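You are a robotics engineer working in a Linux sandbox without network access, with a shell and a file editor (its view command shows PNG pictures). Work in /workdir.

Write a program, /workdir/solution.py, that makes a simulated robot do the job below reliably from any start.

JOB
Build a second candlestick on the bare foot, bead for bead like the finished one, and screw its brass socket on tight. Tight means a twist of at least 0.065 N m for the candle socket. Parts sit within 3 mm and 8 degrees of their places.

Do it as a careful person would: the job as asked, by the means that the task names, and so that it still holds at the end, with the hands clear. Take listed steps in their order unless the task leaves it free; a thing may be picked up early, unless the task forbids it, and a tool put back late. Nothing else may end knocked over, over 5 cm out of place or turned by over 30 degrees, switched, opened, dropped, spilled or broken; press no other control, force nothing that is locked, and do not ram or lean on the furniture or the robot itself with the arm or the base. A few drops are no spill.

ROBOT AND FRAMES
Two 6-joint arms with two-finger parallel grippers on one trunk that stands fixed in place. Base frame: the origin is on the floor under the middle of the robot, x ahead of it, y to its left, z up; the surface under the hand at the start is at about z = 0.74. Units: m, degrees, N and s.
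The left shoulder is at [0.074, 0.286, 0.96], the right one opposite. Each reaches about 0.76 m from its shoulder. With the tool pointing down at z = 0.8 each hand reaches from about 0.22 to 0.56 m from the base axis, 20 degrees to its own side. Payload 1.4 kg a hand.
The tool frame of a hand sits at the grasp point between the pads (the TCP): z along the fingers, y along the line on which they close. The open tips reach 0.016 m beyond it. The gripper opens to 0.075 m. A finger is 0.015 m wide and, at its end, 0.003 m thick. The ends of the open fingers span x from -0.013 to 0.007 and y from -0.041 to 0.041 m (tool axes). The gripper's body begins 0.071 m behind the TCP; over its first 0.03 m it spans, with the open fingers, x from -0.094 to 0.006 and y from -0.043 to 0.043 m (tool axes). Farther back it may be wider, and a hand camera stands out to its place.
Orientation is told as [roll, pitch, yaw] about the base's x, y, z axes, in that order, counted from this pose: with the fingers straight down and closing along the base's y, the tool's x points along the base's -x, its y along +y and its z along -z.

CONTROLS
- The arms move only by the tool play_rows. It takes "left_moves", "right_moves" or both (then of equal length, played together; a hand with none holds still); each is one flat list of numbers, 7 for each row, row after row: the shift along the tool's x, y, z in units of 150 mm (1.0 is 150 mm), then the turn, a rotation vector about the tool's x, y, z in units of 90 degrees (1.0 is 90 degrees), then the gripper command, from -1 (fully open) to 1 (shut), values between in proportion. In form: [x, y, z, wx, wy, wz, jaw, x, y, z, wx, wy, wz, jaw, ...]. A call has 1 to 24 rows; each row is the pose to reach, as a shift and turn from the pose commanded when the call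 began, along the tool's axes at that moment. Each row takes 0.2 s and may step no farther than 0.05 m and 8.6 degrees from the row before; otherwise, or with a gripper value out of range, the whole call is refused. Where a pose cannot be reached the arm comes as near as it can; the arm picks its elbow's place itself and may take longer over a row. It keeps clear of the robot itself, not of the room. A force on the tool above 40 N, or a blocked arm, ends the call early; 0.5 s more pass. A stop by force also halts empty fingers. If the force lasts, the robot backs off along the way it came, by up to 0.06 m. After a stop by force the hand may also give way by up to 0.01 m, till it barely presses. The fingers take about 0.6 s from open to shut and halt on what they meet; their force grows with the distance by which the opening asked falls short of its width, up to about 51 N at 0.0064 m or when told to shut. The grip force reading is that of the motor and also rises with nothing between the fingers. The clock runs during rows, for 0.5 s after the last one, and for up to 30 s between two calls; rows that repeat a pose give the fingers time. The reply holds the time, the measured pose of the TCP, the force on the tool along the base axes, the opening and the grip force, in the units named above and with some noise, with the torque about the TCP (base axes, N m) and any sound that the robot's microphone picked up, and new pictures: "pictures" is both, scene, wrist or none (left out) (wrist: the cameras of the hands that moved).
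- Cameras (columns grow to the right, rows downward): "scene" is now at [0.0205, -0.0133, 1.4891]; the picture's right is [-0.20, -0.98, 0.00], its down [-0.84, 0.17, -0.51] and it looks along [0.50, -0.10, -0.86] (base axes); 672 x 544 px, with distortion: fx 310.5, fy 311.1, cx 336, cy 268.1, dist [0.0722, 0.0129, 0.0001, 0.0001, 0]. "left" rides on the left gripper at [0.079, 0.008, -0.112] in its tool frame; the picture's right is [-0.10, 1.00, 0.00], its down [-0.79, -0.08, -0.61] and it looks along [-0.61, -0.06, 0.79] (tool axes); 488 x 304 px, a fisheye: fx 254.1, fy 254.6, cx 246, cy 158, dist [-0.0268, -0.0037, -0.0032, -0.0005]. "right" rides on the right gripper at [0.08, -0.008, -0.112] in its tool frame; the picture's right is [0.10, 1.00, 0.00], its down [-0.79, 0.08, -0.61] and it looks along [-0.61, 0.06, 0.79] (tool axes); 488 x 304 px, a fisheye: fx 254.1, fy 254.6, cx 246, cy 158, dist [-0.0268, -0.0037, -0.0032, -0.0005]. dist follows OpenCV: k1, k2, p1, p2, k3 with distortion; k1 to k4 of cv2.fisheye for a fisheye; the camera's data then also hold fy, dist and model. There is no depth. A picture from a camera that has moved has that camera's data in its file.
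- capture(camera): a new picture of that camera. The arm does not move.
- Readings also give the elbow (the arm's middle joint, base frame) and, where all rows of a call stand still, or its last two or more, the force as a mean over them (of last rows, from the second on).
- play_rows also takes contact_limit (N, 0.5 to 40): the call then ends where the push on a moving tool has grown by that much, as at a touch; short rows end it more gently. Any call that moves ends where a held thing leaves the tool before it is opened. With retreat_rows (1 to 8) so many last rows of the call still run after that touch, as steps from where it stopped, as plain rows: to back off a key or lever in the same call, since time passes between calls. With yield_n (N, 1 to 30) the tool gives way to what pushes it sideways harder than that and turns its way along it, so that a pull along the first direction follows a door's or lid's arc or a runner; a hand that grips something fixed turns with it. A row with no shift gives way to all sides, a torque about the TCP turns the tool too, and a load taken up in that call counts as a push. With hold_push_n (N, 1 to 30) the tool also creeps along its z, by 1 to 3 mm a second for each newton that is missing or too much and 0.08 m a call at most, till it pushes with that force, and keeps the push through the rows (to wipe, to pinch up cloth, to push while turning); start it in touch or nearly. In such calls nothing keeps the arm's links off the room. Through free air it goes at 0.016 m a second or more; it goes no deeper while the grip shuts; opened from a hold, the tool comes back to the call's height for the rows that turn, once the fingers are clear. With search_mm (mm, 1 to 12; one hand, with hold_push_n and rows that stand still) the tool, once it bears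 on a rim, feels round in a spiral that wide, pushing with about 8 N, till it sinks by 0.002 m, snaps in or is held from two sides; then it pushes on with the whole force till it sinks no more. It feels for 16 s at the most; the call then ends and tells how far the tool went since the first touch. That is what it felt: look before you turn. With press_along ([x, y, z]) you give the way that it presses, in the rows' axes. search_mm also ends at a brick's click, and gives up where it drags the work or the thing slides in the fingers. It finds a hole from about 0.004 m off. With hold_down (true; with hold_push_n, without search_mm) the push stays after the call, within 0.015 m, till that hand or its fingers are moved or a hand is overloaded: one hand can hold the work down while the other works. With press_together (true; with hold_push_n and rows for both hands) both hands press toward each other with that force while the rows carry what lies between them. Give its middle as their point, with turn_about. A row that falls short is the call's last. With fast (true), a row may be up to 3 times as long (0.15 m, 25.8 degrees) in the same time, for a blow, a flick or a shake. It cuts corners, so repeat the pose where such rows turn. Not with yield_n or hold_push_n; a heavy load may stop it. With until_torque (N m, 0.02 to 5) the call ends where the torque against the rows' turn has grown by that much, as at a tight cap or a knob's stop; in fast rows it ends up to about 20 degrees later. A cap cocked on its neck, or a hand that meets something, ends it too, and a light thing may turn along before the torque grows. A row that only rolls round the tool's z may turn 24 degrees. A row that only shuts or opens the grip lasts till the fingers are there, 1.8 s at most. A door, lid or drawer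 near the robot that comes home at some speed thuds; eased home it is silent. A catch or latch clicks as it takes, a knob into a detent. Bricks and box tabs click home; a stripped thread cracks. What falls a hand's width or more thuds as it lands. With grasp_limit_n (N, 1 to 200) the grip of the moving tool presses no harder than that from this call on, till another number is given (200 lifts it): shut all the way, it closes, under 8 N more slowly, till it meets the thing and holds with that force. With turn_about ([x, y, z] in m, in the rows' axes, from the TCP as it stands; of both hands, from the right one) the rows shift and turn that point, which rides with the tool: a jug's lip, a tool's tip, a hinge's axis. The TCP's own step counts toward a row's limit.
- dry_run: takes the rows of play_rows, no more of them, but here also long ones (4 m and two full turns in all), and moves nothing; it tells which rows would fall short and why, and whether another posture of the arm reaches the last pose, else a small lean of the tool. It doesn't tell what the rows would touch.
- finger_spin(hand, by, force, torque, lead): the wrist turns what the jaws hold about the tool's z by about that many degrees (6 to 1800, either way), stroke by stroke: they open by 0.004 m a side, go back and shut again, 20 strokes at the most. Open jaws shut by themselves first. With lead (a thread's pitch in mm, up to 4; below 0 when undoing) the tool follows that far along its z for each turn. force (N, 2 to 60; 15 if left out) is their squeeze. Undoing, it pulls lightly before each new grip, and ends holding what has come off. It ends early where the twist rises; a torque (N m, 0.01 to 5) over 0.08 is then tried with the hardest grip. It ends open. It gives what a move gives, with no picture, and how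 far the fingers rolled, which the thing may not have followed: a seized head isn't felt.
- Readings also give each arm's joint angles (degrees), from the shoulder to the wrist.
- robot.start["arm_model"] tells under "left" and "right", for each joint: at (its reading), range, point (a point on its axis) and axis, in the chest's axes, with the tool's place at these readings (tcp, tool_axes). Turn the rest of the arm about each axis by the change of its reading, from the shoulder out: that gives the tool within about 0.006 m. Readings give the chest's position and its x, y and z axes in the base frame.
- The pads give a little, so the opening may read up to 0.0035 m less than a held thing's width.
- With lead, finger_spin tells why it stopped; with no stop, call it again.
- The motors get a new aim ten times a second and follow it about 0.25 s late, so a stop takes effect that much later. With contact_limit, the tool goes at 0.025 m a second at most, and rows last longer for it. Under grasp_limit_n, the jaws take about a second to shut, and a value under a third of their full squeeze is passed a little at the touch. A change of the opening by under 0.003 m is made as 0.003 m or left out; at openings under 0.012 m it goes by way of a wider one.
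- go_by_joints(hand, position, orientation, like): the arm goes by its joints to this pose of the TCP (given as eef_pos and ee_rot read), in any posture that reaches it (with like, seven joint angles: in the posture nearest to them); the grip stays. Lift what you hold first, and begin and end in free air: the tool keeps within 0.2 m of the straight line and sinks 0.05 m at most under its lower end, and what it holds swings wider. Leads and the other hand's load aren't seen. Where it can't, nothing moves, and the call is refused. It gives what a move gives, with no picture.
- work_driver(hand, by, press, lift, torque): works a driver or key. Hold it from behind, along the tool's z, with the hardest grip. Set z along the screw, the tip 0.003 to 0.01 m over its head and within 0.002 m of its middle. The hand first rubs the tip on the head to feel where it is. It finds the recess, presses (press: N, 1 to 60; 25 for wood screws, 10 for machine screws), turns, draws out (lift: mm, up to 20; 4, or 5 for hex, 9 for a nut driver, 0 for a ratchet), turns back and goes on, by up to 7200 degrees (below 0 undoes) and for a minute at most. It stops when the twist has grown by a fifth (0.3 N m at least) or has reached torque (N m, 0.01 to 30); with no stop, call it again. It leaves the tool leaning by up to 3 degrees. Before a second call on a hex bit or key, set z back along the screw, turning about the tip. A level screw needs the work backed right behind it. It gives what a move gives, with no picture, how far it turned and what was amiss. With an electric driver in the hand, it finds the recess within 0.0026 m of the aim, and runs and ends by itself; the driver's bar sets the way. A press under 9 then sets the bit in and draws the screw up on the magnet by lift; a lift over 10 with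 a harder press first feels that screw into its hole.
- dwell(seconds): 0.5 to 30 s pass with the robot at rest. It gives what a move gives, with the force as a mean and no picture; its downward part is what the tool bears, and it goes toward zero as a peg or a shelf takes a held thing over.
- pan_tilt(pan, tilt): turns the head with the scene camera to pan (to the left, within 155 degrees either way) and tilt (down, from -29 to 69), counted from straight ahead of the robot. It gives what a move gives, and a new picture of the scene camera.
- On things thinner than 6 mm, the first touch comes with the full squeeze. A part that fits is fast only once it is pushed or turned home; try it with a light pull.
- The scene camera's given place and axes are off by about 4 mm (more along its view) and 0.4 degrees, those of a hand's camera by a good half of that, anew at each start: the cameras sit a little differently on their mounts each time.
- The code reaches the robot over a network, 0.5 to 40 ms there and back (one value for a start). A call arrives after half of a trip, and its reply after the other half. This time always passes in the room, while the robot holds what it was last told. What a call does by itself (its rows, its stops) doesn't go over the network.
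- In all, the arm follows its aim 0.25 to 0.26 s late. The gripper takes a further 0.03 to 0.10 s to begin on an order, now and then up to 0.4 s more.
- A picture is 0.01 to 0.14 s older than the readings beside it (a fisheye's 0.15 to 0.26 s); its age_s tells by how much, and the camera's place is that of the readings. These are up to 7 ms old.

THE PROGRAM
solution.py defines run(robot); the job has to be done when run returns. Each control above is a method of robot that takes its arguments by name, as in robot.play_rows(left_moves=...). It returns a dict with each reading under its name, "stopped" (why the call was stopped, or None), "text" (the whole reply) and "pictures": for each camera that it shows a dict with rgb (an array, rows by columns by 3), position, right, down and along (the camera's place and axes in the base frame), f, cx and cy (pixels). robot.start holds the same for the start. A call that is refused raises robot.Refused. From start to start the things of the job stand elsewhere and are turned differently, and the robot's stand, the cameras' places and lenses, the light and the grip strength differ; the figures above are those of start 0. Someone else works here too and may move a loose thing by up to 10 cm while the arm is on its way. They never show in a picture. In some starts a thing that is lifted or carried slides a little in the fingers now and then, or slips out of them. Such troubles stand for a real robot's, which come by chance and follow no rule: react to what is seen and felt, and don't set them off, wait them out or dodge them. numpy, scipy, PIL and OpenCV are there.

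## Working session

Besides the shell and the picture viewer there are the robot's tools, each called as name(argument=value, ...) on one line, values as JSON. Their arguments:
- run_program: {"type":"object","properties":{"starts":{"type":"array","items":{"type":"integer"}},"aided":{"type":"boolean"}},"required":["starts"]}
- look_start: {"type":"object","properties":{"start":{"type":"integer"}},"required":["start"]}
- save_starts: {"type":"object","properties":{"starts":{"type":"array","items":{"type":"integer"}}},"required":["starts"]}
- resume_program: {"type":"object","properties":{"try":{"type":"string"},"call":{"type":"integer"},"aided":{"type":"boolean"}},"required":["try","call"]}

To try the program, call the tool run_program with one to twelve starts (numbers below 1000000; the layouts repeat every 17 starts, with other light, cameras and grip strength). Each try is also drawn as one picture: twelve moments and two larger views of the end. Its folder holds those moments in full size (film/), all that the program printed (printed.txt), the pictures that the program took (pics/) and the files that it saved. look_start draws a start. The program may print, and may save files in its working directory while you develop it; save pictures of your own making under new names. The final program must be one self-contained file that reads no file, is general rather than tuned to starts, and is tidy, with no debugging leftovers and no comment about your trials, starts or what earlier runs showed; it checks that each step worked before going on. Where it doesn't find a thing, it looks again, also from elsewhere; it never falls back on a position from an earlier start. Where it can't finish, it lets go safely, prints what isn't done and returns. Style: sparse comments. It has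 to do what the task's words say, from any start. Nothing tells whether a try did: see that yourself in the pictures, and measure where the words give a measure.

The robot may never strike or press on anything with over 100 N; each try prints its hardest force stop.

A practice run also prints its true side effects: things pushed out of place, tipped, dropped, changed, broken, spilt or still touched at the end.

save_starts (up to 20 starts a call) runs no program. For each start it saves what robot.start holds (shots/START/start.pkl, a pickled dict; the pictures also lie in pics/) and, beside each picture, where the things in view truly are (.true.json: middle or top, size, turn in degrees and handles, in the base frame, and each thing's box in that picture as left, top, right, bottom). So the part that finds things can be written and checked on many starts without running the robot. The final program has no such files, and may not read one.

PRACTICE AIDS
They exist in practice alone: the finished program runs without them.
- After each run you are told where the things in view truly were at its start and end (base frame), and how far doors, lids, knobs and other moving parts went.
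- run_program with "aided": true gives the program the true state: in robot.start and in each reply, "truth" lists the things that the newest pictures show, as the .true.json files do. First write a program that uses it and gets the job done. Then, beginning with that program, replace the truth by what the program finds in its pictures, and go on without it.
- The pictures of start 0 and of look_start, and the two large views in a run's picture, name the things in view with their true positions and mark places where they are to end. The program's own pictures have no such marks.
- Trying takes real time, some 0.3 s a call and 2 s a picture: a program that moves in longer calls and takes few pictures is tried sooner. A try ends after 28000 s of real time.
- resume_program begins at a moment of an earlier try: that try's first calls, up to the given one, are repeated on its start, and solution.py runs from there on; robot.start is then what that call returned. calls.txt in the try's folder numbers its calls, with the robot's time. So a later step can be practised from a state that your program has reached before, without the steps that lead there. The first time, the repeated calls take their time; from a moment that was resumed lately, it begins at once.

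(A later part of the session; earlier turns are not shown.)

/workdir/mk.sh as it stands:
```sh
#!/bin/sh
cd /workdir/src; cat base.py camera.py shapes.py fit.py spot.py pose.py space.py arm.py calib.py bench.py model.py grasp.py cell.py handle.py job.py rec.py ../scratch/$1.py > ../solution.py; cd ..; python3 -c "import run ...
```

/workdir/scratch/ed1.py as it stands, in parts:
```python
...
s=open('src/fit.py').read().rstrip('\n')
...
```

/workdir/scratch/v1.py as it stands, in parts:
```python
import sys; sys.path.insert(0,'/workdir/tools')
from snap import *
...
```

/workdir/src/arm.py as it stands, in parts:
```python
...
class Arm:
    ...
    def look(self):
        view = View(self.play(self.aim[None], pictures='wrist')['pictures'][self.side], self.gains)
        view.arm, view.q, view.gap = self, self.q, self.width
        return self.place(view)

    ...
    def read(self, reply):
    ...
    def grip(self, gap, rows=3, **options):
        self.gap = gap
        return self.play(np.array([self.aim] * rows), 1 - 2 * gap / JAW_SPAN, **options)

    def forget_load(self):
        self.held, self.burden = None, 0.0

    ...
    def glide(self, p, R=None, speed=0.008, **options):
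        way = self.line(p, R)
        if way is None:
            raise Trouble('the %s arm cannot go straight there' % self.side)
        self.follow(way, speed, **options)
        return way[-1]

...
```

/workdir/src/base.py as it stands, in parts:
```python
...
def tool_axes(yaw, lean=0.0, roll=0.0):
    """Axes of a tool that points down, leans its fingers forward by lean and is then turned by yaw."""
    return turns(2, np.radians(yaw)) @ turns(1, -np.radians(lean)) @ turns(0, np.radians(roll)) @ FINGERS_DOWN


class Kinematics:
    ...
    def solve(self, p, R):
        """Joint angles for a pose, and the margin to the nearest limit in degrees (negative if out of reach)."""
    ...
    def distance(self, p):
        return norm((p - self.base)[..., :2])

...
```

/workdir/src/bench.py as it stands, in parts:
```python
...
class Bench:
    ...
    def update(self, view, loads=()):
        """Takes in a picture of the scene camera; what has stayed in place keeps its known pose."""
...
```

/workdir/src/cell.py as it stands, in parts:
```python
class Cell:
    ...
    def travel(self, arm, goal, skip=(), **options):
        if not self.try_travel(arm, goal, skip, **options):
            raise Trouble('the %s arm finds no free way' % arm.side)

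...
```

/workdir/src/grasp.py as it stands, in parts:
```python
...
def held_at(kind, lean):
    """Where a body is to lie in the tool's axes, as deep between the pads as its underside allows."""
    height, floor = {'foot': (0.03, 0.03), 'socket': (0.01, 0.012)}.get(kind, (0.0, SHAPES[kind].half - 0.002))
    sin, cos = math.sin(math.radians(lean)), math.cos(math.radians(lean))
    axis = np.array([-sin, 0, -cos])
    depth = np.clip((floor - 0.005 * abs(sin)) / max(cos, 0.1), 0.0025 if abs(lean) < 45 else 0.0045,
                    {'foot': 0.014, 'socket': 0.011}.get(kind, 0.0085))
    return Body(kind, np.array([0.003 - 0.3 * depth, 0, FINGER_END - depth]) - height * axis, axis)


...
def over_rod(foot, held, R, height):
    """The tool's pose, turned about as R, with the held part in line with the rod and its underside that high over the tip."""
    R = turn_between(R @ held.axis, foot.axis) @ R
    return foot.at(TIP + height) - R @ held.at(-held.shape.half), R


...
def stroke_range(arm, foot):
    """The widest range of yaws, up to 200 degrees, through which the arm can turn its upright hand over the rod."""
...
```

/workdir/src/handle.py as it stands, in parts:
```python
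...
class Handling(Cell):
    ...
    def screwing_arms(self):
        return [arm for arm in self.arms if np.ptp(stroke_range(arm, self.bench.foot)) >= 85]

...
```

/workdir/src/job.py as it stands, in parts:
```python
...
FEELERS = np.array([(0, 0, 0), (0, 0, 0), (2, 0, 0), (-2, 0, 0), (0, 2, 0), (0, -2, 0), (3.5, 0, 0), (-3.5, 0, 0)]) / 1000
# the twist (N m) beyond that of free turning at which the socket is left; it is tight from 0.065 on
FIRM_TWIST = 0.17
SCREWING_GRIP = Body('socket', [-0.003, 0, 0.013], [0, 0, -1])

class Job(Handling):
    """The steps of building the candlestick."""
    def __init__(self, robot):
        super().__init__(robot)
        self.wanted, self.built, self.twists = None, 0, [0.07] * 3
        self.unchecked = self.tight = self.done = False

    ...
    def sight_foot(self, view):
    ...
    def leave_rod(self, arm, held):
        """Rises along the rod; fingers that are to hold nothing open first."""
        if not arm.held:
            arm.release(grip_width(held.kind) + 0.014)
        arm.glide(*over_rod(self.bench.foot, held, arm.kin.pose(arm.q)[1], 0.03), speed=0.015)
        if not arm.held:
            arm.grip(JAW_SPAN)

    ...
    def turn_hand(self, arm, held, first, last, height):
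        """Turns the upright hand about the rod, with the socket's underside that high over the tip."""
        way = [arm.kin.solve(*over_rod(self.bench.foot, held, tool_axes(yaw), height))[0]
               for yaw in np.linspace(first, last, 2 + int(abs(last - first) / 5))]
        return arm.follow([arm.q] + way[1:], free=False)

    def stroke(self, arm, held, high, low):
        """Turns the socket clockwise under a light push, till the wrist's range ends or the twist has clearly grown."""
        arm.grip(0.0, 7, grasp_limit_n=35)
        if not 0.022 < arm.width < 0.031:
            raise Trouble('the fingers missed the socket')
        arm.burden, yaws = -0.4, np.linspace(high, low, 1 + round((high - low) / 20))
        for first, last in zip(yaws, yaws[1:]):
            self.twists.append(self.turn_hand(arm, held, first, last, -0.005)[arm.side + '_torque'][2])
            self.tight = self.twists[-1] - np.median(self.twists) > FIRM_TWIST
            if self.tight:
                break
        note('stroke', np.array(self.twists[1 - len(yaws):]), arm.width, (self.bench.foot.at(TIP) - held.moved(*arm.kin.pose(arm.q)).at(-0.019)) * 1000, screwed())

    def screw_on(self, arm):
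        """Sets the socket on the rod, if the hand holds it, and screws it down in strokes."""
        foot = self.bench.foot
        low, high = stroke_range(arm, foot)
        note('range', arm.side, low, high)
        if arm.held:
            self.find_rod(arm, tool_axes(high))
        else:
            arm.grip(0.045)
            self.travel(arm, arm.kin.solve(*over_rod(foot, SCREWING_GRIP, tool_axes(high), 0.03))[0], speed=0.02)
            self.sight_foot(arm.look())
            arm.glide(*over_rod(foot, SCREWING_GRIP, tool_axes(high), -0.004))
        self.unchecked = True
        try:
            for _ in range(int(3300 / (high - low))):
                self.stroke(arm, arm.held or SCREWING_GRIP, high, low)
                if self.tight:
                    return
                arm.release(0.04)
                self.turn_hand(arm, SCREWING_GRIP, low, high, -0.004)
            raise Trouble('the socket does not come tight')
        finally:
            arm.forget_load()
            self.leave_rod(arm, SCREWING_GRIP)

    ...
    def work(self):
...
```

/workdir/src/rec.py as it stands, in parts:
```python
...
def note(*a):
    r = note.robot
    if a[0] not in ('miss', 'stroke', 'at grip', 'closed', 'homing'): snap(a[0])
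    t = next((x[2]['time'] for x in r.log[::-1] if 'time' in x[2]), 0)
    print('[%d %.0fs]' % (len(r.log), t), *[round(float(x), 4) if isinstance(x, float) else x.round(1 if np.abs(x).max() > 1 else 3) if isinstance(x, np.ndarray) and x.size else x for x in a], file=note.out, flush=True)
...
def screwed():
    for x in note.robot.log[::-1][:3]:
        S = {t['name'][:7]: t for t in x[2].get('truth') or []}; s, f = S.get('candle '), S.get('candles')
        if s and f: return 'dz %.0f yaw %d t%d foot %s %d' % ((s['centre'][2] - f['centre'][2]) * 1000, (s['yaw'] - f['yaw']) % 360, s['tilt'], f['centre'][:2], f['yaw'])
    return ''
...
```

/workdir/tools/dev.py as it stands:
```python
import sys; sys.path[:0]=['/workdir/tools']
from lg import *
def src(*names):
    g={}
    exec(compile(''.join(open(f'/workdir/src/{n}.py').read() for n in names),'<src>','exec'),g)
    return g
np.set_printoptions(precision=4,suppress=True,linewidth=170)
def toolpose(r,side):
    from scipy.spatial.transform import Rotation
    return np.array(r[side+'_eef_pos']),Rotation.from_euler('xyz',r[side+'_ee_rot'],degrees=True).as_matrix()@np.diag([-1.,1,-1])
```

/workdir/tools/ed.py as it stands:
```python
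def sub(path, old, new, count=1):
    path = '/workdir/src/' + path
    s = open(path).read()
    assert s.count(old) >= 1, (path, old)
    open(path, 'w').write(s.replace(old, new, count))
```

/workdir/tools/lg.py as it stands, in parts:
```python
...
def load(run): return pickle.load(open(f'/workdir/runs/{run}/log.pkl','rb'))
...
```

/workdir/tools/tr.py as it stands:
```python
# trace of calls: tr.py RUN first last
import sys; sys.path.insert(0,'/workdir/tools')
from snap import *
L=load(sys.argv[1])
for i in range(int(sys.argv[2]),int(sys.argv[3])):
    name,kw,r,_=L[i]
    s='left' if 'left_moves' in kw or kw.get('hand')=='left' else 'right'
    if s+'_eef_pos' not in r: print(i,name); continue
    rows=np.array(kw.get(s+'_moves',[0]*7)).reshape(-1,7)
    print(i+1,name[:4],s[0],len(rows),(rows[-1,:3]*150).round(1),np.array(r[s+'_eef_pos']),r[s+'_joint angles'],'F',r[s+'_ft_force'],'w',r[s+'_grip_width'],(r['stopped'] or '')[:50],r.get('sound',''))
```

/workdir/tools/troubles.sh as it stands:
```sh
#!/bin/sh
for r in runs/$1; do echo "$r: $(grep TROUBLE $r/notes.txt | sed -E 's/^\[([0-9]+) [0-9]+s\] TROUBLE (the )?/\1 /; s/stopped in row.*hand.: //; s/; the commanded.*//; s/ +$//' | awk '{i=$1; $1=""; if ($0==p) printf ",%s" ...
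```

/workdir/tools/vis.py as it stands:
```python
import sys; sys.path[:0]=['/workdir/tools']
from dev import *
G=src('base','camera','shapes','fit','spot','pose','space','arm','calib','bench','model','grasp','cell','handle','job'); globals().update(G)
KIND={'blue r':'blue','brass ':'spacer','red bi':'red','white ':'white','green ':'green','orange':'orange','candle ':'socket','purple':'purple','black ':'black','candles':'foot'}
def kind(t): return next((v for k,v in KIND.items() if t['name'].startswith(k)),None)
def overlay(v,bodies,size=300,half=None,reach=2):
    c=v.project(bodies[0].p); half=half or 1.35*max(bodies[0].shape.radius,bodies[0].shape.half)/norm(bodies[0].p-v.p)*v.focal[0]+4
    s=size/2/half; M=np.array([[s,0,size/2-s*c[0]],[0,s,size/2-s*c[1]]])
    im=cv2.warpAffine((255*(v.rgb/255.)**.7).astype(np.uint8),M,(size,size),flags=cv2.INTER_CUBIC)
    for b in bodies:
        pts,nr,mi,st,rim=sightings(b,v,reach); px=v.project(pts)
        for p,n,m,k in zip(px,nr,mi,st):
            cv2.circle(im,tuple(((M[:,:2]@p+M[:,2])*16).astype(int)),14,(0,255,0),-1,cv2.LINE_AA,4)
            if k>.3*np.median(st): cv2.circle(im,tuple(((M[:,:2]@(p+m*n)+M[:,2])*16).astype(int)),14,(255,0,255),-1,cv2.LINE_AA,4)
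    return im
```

```bash
cd /workdir && grep -B6 "TROUBLE the fingers missed" runs/025_start8/notes.txt | cut -c1-150; python3 tools/tr.py 025_start8 308 313 | cut -c1-200; grep -h -A8 "grip socket" runs/02[567]*/notes.txt | grep "held" | cut -c1-110 | awk 'NR%2==1' | head -30
```

```text
[298 680s] shown [0.679 0.909 0.625 1.    0.786 1.    0.909]
[305 699s] examined socket 2 [ 0.514 -0.037  0.769] 2.2014 0.4673 vs [-1.3 -1.1 -0.1] t0
[305 699s] grip socket right 0 False 0.042 0.8901 1.0355
[308 709s] hover [0.483 0.597 0.064] 0.6131
[311 714s] at grip [-2.5  7.5 -1.3]
[312 718s] closed 0.0059 0.028 17.8
[315 723s] TROUBLE the fingers missed the socket part 
309 play r 11 [-3.1 -0.4 79. ] [ 0.528 -0.029  0.792] [25.4, 66.6, 0.0, 44.9, 65.2, 89.2, 106.6] F [2.1, 1.0, 3.4] w 0.0416  
310 play r 3 [  3.3  -8.2 -15.6] [ 0.521 -0.031  0.792] [25.8, 66.5, 0.0, 45.0, 66.7, 90.3, 106.4] F [5.0, 1.1, 1.5] w 0.0416  
311 play r 3 [ 6.1 -8.5 17.1] [ 0.52  -0.031  0.788] [25.8, 66.6, 0.0, 45.6, 66.2, 90.2, 106.4] F [2.7, -0.9, 2.8] w 0.0419  
312 play r 7 [0. 0. 0.] [ 0.512 -0.032  0.791] [25.8, 66.0, 0.0, 46.1, 67.7, 89.4, 106.0] F [1.8, 0.5, 3.5] w 0.0059  
313 play r 5 [ -7.5  17.5 -27.4] [ 0.514 -0.034  0.792] [25.6, 65.8, 0.0, 46.2, 67.6, 89.5, 106.0] F [-1.1, -0.3, -0.2] w 0.0059  
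[313 744s] held [ 6.   0.  10.3] 49.0541 0.0079 [0.75, 0.77] 0.0277 vs [-3.  -1.7  1.3] t48
[337 803s] held [-5.6 -0.2 13.3] -0.2698 0.0043 [0.83, 0.8] 0.0277 vs [-1.6 -0.8 -0.6] t0
[342 814s] held [-5.6 -0.2 13.3] -0.2698 0.0043 [0.82, 0.8] 0.0277 vs [-0.9 -1.5  0.4] t1
[476 1145s] held [-2.5  0.1 13.8] -0.1006 -0.0079 [0.74, 0.76] 0.0274 vs [-2.9  0.7  1. ] t1
[359 852s] held [-7.5  0.  10.8] -0.0852 0.0021 [0.61, 0.59] 0.0275 vs [-0.7  5.2  0.7] t0
[375 891s] held [10.7 -0.1  4.6] 89.8803 0.0066 [0.7, 0.76] 0.0277 vs [0.6 3.1 1.1] t105
[397 941s] held [ 7.4 -0.  13.8] 40.1409 -0.0045 [0.73, 0.68] 0.0268 vs [ 0.3  2.7 -0.1] t41
[414 981s] held [-2.3  0.  12.6] -0.0034 -0.0041 [0.77, 0.71] 0.0275 vs [0.5 3.3 1.5] t0
[418 990s] held [-2.3  0.  12.6] -0.0034 -0.0041 [0.66, 0.64] 0.0275 vs [-1.1  1.5 -0.4] t1
[403 941s] held [-1.6  0.2 12.6] 8.9652 -0.0016 [0.76, 0.76] 0.0268 vs [-2.2 -0.5 -0.4] t1
[436 1021s] held [-0.2 -0.1 15.2] -0.2761 0.0029 [0.74, 0.76] 0.0274 vs [-2.3 -0.5  0.5] t0
[441 1032s] held [-0.2 -0.1 15.2] -0.2761 0.0029 [0.67, 0.72] 0.0271 vs [-1.8 -1.3  0.2] t1
[327 766s] held [ 2.3  0.3 13. ] 20.2193 0.0096 [0.83, 0.91] 0.0271 vs [-1.  -1.4  0.6] t0
[347 809s] held [-1.1  0.4 13.9] 0.2613 0.0017 [0.73, 0.86] 0.0278 vs [-2.8 -1.  -1.4] t0
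[332 759s] held [ 0.2  0.2 14.4] 19.9874 0.0057 [0.92, 0.81] 0.0277 vs [-0.8  0.1  1.4] t9
[352 801s] held [-4.2  0.3 12.7] -0.3599 -0.0055 [0.91, 0.88] 0.0277 vs [-3.   0.5 -0.2] t0
[356 810s] held [-4.2  0.3 12.7] -0.3599 -0.0055 [0.8, 0.75] 0.0277 vs [-3.1 -0.1 -0.5] t0
[339 828s] TROUBLE the right arm was stopped: stopped in row 11 (right hand): the held thing left the tool; th
[360 886s] held [-0.2  0.1  9.9] 0.1874 -0.0077 [0.77, 0.78] 0.0273 vs [-1.5 -2.5  0.1] t0
[393 920s] held [ 5.  -0.1 13.5] 20.0499 -0.0027 [0.9, 0.92] 0.0277 vs [-3.2 -4.3  0.5] t1
[415 970s] held [-0.2 -0.  15.8] 0.2014 0.0145 [0.84, 0.87] 0.0277 vs [-3.4 -3.9  0.9] t1
[414 963s] held [-2.2  0.1 13.8] -0.6061 -0.0045 [0.83, 0.79] 0.0277 vs [-2.4  0.5  0.1] t0
[382 938s] held [-1.7  0.2 13.5] -0.7251 0.002 [0.82, 0.78] 0.0275 vs [-2.9  0.8  0.4] t1
[403 994s] held [-0.9  0.1 15.2] -0.1894 -0.0004 [0.93, 0.91] 0.0276 vs [-1.9 -1.1  0.6] t1
[350 820s] held [-2.1  0.2 14.1] -0.1992 -0.0011 [0.69, 0.64] 0.0274 vs [-3.  -1.1  0.9] t1
[335 802s] held [-3.   0.3 11.4] -0.2263 -0.0027 [0.74, 0.73] 0.0275 vs [-2.6 -1.4 -0.3] t1
[390 913s] held [-1.8 -0.  12.8] 0.0087 -0.0022 [0.84, 0.87] 0.0276 vs [-2.4  2.9  0.3] t0
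[504 1258s] held [ 0.1  0.1 10.5] -0.2074 -0.0078 [0.76, 0.75] 0.0277 vs [-1.7  2.3 -0. ] t1
[408 930s] held [ 0.7  0.1 14.4] -0.097 -0.0013 [0.76, 0.76] 0.0277 vs [ 0.5  2.5 -0.3] t1
[331 775s] held [-2.   0.  13.4] -0.4383 0.0013 [0.86, 0.86] 0.0277 vs [-0.8  1.3 -1.2] t0
```

```bash
cd /workdir && python3 - <<'EOF'
import sys; sys.path.insert(0,'/workdir/tools')
from ed import sub
sub('grasp.py', "'socket': (0.01, 0.012)}", "'socket': (0.012, 0.012)}")
EOF
cat > scratch/e15.py <<'EOF'


def experiment(robot):
    job = note.job = Job(robot)
    job.work()
    foot = job.bench.foot
    arm = min(job.screwing_arms(), key=lambda arm: arm.kin.distance(foot.p))
    low, high = stroke_range(arm, foot)
    arm.grip(0.045)
    job.travel(arm, arm.kin.solve(*over_rod(foot, SCREWING_GRIP, tool_axes(low), 0.03))[0], speed=0.02)
    job.sight_foot(arm.look())
    arm.glide(*over_rod(foot, SCREWING_GRIP, tool_axes(low), -0.006))
    arm.grip(0.0, 7, grasp_limit_n=35)
    for push, yaws in ((-0.4, np.arange(low, low + 41, 5)), (-1.5, np.arange(low + 40, low + 141, 5))):
        arm.burden = push
        for a, b in zip(yaws, yaws[1:]):
            r = job.turn_hand(arm, SCREWING_GRIP, a, b, -0.007)
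            note('undo', push, b - low, r[arm.side + '_torque'][2], screwed())
    arm.forget_load()
    job.leave_rod(arm, SCREWING_GRIP)
EOF
./mk.sh e15
```

```text
(no output)
```

run_program(starts=[203,215], aided=true)

```text
start 203: the program ran to its end; ended at 1327 s after 565 calls; force stops 0; side effects: none; picture: runs/028_start203/film.png
truly, at the start (base frame, m): candlestick foot middle [0.412, -0.091, 0.834], turned -89.0 degrees; blue round bead middle [0.469, -0.272, 0.764], turned 152.0 degrees; brass spacer bead middle [0.256, 0.126, 0.753], turned 50.0 degrees; red bicone bead middle [0.285, -0.214, 0.762], turned -89.0 degrees; white disc bead middle [0.462, 0.008, 0.756], turned 165.0 degrees; green barrel bead middle [0.451, -0.32, 0.764], turned -180.0 degrees; brass spacer bead middle [0.263, -0.262, 0.751], turned 99.0 degrees; orange round bead middle [0.373, -0.3, 0.761], turned 30.0 degrees; candle socket middle [0.404, -0.241, 0.769], turned 18.0 degrees; finished candlestick middle [0.419, 0.099, 0.848], turned -89.0 degrees; black barrel bead middle [0.369, 0.008, 0.764], turned -89.0 degrees; blue project board middle [0.372, -0.092, 0.745], turned -89.0 degrees; purple round bead middle [0.318, -0.306, 0.764], turned -89.0 degrees
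truly, at the end (base frame, m): candlestick foot middle [0.327, -0.101, 0.834], turned -83.0 degrees; blue round bead middle [0.327, -0.1, 0.786], turned 155.0 degrees; brass spacer bead middle [0.326, -0.101, 0.805], turned -84.0 degrees; red bicone bead middle [0.326, -0.102, 0.823], turned -65.0 degrees; white disc bead middle [0.327, -0.102, 0.841], turned -136.0 degrees; green barrel bead middle [0.326, -0.102, 0.861], turned -129.0 degrees; brass spacer bead middle [0.326, -0.101, 0.88], turned 137.0 degrees; orange round bead middle [0.326, -0.101, 0.897], turned 119.0 degrees; candle socket middle [0.327, -0.101, 0.927], turned -120.0 degrees; blue project board middle [0.372, -0.092, 0.745], turned -89.0 degrees; black barrel bead middle [0.369, 0.008, 0.764], turned -89.0 degrees; finished candlestick middle [0.419, 0.099, 0.848], turned -89.0 degrees; purple round bead middle [0.318, -0.306, 0.764], turned -89.0 degrees
The candlestick is built and its socket is tight.

start 215: the program ran to its end; ended at 1431 s after 591 calls; force stops 0; side effects: none; picture: runs/028_start215/film.png
truly, at the start (base frame, m): candlestick foot middle [0.433, -0.126, 0.834], turned -17.0 degrees; blue round bead middle [0.403, 0.135, 0.764], turned -28.0 degrees; brass spacer bead middle [0.3, 0.255, 0.755], turned 11.0 degrees; red bicone bead middle [0.416, 0.039, 0.762], turned 53.0 degrees; white disc bead middle [0.296, 0.197, 0.756], turned -93.0 degrees; green barrel bead middle [0.295, -0.067, 0.764], turned 109.0 degrees; brass spacer bead middle [0.302, -0.022, 0.755], turned 90.0 degrees; orange round bead middle [0.27, 0.057, 0.761], turned 35.0 degrees; candle socket middle [0.269, 0.141, 0.769], turned -4.0 degrees; finished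 candlestick middle [0.409, 0.22, 0.848], turned -93.0 degrees; black barrel bead middle [0.352, 0.133, 0.764], turned -93.0 degrees; purple round bead middle [0.274, -0.175, 0.764], turned -93.0 degrees; blue project board middle [0.346, 0.034, 0.745], turned -93.0 degrees
truly, at the end (base frame, m): candlestick foot middle [0.374, -0.147, 0.834], turned -31.0 degrees; blue round bead middle [0.373, -0.146, 0.786], turned -32.0 degrees; brass spacer bead middle [0.374, -0.146, 0.88], turned -93.0 degrees; red bicone bead middle [0.375, -0.148, 0.823], turned 31.0 degrees; white disc bead middle [0.374, -0.148, 0.841], turned -156.0 degrees; green barrel bead middle [0.374, -0.147, 0.861], turned 77.0 degrees; brass spacer bead middle [0.374, -0.147, 0.805], turned 62.0 degrees; orange round bead middle [0.374, -0.146, 0.897], turned 56.0 degrees; candle socket middle [0.374, -0.147, 0.927], turned -162.0 degrees; purple round bead middle [0.275, -0.174, 0.764], turned -93.0 degrees; blue project board middle [0.347, 0.034, 0.745], turned -93.0 degrees; black barrel bead middle [0.352, 0.134, 0.764], turned -93.0 degrees; finished candlestick middle [0.409, 0.221, 0.848], turned -93.0 degrees
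The candlestick is built and its socket is tight.
```

```bash
cd /workdir; tools/troubles.sh '028*'; for s in 203 215; do grep "stroke" runs/028_start$s/notes.txt | tail -3 | cut -c1-160; grep undo runs/028_start$s/notes.txt | cut -d' ' -f4- | cut -c1-90; done
```

```text
runs/028_start203: 
runs/028_start215:  | orange part is not where it was seen @317
[490 1160s] stroke [0.08 0.06 0.1  0.05 0.06 0.08 0.08 0.06 0.03 0.07] 0.0274 [-0.1  0.1  4.2] dz 94 yaw 230 t0 foot [0.327, -0.101] -83
[505 1199s] stroke [0.09 0.07 0.09 0.09 0.09 0.04 0.08 0.06 0.07 0.08] 0.0269 [ 0.2 -0.6  4.3] dz 93 yaw 34 t0 foot [0.327, -0.101] -83
[520 1238s] stroke [0.08 0.04 0.08 0.05 0.1  0.1  0.05 0.1  0.09 0.31] 0.0271 [-0.2  0.1  4.8] dz 93 yaw 194 t0 foot [0.327, -0.101] -84
-0.4 5.0 -0.05 dz 93 yaw 194 t0 foot [0.327, -0.101] -84
-0.4 10.0 -0.25 dz 93 yaw 194 t0 foot [0.327, -0.101] -84
-0.4 15.0 -0.2 dz 93 yaw 199 t0 foot [0.327, -0.101] -84
-0.4 20.0 -0.19 dz 93 yaw 205 t0 foot [0.327, -0.101] -84
-0.4 25.0 -0.15 dz 93 yaw 209 t0 foot [0.327, -0.101] -83
-0.4 30.0 -0.12 dz 93 yaw 214 t0 foot [0.327, -0.101] -83
-0.4 35.0 -0.06 dz 93 yaw 219 t0 foot [0.327, -0.101] -83
-0.4 40.0 -0.11 dz 93 yaw 224 t0 foot [0.327, -0.101] -83
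-1.5 45.0 -0.08 dz 93 yaw 229 t0 foot [0.327, -0.101] -83
-1.5 50.0 -0.08 dz 93 yaw 234 t0 foot [0.327, -0.101] -83
-1.5 55.0 -0.06 dz 93 yaw 239 t0 foot [0.327, -0.101] -83
-1.5 60.0 -0.05 dz 93 yaw 244 t0 foot [0.327, -0.101] -83
-1.5 65.0 -0.05 dz 93 yaw 249 t0 foot [0.327, -0.101] -83
-1.5 70.0 -0.1 dz 93 yaw 254 t0 foot [0.327, -0.101] -83
-1.5 75.0 -0.08 dz 93 yaw 259 t0 foot [0.327, -0.101] -83
-1.5 80.0 -0.08 dz 93 yaw 264 t0 foot [0.327, -0.101] -83
-1.5 85.0 -0.06 dz 93 yaw 269 t0 foot [0.327, -0.101] -83
-1.5 90.0 -0.08 dz 93 yaw 274 t0 foot [0.327, -0.101] -83
-1.5 95.0 -0.05 dz 93 yaw 279 t0 foot [0.327, -0.101] -83
-1.5 100.0 -0.03 dz 93 yaw 284 t0 foot [0.327, -0.101] -83
-1.5 105.0 -0.06 dz 93 yaw 289 t0 foot [0.327, -0.101] -83
-1.5 110.0 -0.07 dz 93 yaw 294 t0 foot [0.327, -0.101] -83
-1.5 115.0 -0.05 dz 93 yaw 298 t0 foot [0.327, -0.101] -83
-1.5 120.0 -0.06 dz 93 yaw 304 t0 foot [0.327, -0.101] -83
-1.5 125.0 -0.05 dz 93 yaw 308 t0 foot [0.327, -0.101] -83
-1.5 130.0 -0.08 dz 93 yaw 314 t0 foot [0.327, -0.101] -83
-1.5 135.0 -0.09 dz 93 yaw 319 t0 foot [0.327, -0.101] -83
-1.5 140.0 -0.13 dz 93 yaw 323 t0 foot [0.327, -0.101] -83
[523 1275s] stroke [0.05 0.08 0.07 0.09 0.1  0.06 0.1  0.06 0.08 0.1 ] 0.0272 [-0.1  1.7  3.3] dz 93 yaw 336 t0 foot [0.374, -0.143] -16
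[538 1315s] stroke [0.09 0.07 0.07 0.08 0.04 0.07 0.05 0.12 0.1  0.17] 0.0266 [-0.3  2.2  3.1] dz 93 yaw 136 t0 foot [0.374, -0.143] -16
[547 1340s] stroke [0.04 0.07 0.05 0.12 0.1  0.17 0.23 0.18 0.19 0.35] 0.0266 [-0.2  2.   3.4] dz 93 yaw 107 t0 foot [0.372, -0.147] -45
-0.4 5.0 -0.28 dz 93 yaw 106 t0 foot [0.372, -0.148] -44
-0.4 10.0 -0.32 dz 93 yaw 109 t0 foot [0.373, -0.149] -42
-0.4 15.0 -0.18 dz 93 yaw 110 t0 foot [0.375, -0.148] -38
-0.4 20.0 -0.24 dz 93 yaw 112 t0 foot [0.374, -0.147] -35
-0.4 25.0 -0.24 dz 93 yaw 115 t0 foot [0.373, -0.147] -33
-0.4 30.0 -0.27 dz 93 yaw 118 t0 foot [0.374, -0.147] -32
-0.4 35.0 -0.2 dz 93 yaw 124 t0 foot [0.374, -0.147] -32
-0.4 40.0 -0.19 dz 93 yaw 129 t0 foot [0.374, -0.147] -32
-1.5 45.0 -0.11 dz 93 yaw 134 t0 foot [0.374, -0.147] -32
-1.5 50.0 -0.12 dz 93 yaw 138 t0 foot [0.374, -0.147] -31
-1.5 55.0 -0.14 dz 93 yaw 143 t0 foot [0.374, -0.147] -31
-1.5 60.0 -0.08 dz 93 yaw 148 t0 foot [0.374, -0.147] -31
-1.5 65.0 -0.07 dz 93 yaw 154 t0 foot [0.374, -0.147] -31
-1.5 70.0 -0.11 dz 93 yaw 158 t0 foot [0.374, -0.147] -31
-1.5 75.0 -0.1 dz 93 yaw 164 t0 foot [0.374, -0.147] -31
-1.5 80.0 -0.09 dz 93 yaw 169 t0 foot [0.374, -0.147] -31
-1.5 85.0 -0.07 dz 93 yaw 174 t0 foot [0.374, -0.147] -31
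-1.5 90.0 -0.08 dz 93 yaw 179 t0 foot [0.374, -0.147] -31
-1.5 95.0 -0.1 dz 93 yaw 184 t0 foot [0.374, -0.147] -31
-1.5 100.0 -0.08 dz 93 yaw 189 t0 foot [0.374, -0.147] -31
-1.5 105.0 -0.08 dz 93 yaw 194 t0 foot [0.374, -0.147] -31
-1.5 110.0 -0.06 dz 93 yaw 199 t0 foot [0.374, -0.147] -31
-1.5 115.0 -0.11 dz 93 yaw 204 t0 foot [0.374, -0.147] -31
-1.5 120.0 -0.05 dz 93 yaw 209 t0 foot [0.374, -0.147] -31
-1.5 125.0 -0.05 dz 93 yaw 214 t0 foot [0.374, -0.147] -31
-1.5 130.0 -0.06 dz 93 yaw 219 t0 foot [0.374, -0.147] -31
-1.5 135.0 -0.05 dz 93 yaw 224 t0 foot [0.374, -0.147] -31
-1.5 140.0 -0.04 dz 93 yaw 229 t0 foot [0.374, -0.147] -31
```

```bash
cd /workdir && cat > scratch/tw.py <<'EOF'
import sys,glob; sys.path.insert(0,'/workdir/tools')
from snap import *
import re
mx=[]
for r in sorted(sum((glob.glob('/workdir/runs/'+p) for p in sys.argv[1:]),[])):
    if not os.path.exists(r+'/snaps.pkl'): continue
    S=pickle.load(open(r+'/snaps.pkl','rb')); t=np.array(S[-1][2]['twists'][3:])
    if len(t)<20: continue
    e=t-np.median(t)
    st=re.findall(r'stroke .* yaw (\d+) t\d+ foot .* (-?\d+)',open(r+'/notes.txt').read())
    print(r[14:],len(t),'med %.2f sd %.3f max %.2f'%(np.median(t),e[:-8].std(),e[:-8].max()),(e[-7:]*100).round().astype(int),'foot turned',(int(st[-4][1])-int(st[-1][1])+180)%360-180 if len(st)>3 else '')
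EOF
sed -i '1s/import sys,glob/import sys,glob,os/' scratch/tw.py; python3 scratch/tw.py '02[5678]*'; python3 - <<'EOF'
import sys,glob,collections; sys.path.insert(0,'/workdir/tools')
from dev import *
c=collections.Counter(); s=collections.Counter()
for r in sorted(glob.glob('/workdir/runs/02[78]*')):
    for x in load(r.split('/')[-1]):
        c.update(x[2].keys())
        for w in ('thud','crack','click'):
            if w in x[2].get('text',''): s[r[-9:],w]+=1
print([k for k in c if not k.startswith(('left','right'))], s)
EOF
```

```text
025_start0 112 med 0.07 sd 0.019 max 0.05 [ 1  3 -1  7 13 13 23] foot turned 16
025_start3 110 med 0.06 sd 0.020 max 0.04 [-1  0  0  2  3 14 32] foot turned 5
025_start4 110 med 0.05 sd 0.020 max 0.06 [ 3 -1 -1  2 -2 11 19] foot turned 4
025_start6 113 med 0.06 sd 0.023 max 0.05 [ 2  2  0 12  6 13 18] foot turned 23
025_start7 111 med 0.07 sd 0.022 max 0.05 [ 0  3 -1  2  0 11 20] foot turned 3
025_start8 109 med 0.06 sd 0.020 max 0.04 [-1  1  1  0 -5  8 21] foot turned 1
026_start10 112 med 0.08 sd 0.021 max 0.05 [-2  0  4  8 16  9 22] foot turned 25
026_start11 112 med 0.07 sd 0.022 max 0.05 [-3  1  2  2 10  5 25] foot turned 3
026_start12 113 med 0.07 sd 0.018 max 0.05 [-1  5  9 17  4  9 23] foot turned 31
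026_start13 110 med 0.06 sd 0.018 max 0.04 [ 4  1 -1 -1  0 12 23] foot turned 3
026_start14 110 med 0.07 sd 0.021 max 0.05 [ 0  3  1 -1  0  8 21] foot turned 2
026_start16 111 med 0.07 sd 0.019 max 0.05 [ 1 -6 -1  4  8 15 25] foot turned 4
027_start1 113 med 0.06 sd 0.020 max 0.06 [ 3 -1  3  7  6 16 27] foot turned 31
027_start15 112 med 0.06 sd 0.021 max 0.06 [ 2  3  4  9 17 10 29] foot turned 30
027_start2 110 med 0.06 sd 0.020 max 0.04 [ 1 -1 -2 -1  3 10 24] foot turned 3
027_start3 111 med 0.07 sd 0.020 max 0.05 [-2 -2  0 -4  3 13 18] foot turned 0
027_start5 112 med 0.06 sd 0.017 max 0.05 [ 0  2  1  7  5  7 20] foot turned 20
027_start8 113 med 0.07 sd 0.020 max 0.05 [ 3  2  9 17  9  5 19] foot turned 28
027_start9 110 med 0.07 sd 0.020 max 0.04 [-1 -1 -2 -2  1  6 26] foot turned 1
028_start203 110 med 0.08 sd 0.021 max 0.07 [-3  2  2 -3  2  1 23] foot turned 1
028_start215 114 med 0.07 sd 0.021 max 0.05 [ 5  3 10 16 11 12 28] foot turned 29
['stopped', 'text', 'time', 'chest position', 'chest axes', 'head pan, tilt', 'truth', 'pictures', 'arm_model', 'taken', 'stopped in row 10 (right hand)', 'stopped in row 24 (left hand)', 'stopped in row 9 (left hand)'] Counter()
```

```bash
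cd /workdir && cat > /tmp/e.py <<'EOF'
import sys; sys.path.insert(0,'/workdir/tools')
from ed import sub
sub('job.py', """# the twist (N m) beyond that of free turning at which the socket is left; it is tight from 0.065 on
FIRM_TWIST = 0.17
""", """# the twist (N m) beyond that of free turning that has to be felt twice; the socket is tight from 0.065 on
FIRM_TWIST = 0.12
""")
sub('job.py', """        arm.burden, yaws = -0.4, np.linspace(high, low, 1 + round((high - low) / 20))
        for first, last in zip(yaws, yaws[1:]):
            self.twists.append(self.turn_hand(arm, held, first, last, -0.005)[arm.side + '_torque'][2])
            self.tight = self.twists[-1] - np.median(self.twists) > FIRM_TWIST
            if self.tight:
                break
        note('stroke', np.array(self.twists[1 - len(yaws):]),""", """        arm.burden, yaw, beyond = -0.4, high, np.zeros(4)
        while yaw > low + 3 and not self.tight:
            before, yaw = yaw, max(yaw - (10 if beyond[-1] > FIRM_TWIST / 2 else 20), low)
            self.twists.append(self.turn_hand(arm, held, before, yaw, -0.005)[arm.side + '_torque'][2])
            beyond = self.twists[-4:] - np.median(self.twists)
            self.tight = (beyond > FIRM_TWIST).sum() >= 2
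        note('stroke', np.array(self.twists[-10:]),""")
sub('job.py', """        self.unchecked = True
        try:
            for _ in range(int(3300""", """        self.unchecked = True
        self.twists += [np.median(self.twists)] * 3
        try:
            for _ in range(int(3300""")
sub('job.py', "None, 0, [0.07] * 3", "None, 0, [0.07]")
EOF
python3 /tmp/e.py && ./mk.sh e14
```

```text
(no output)
```

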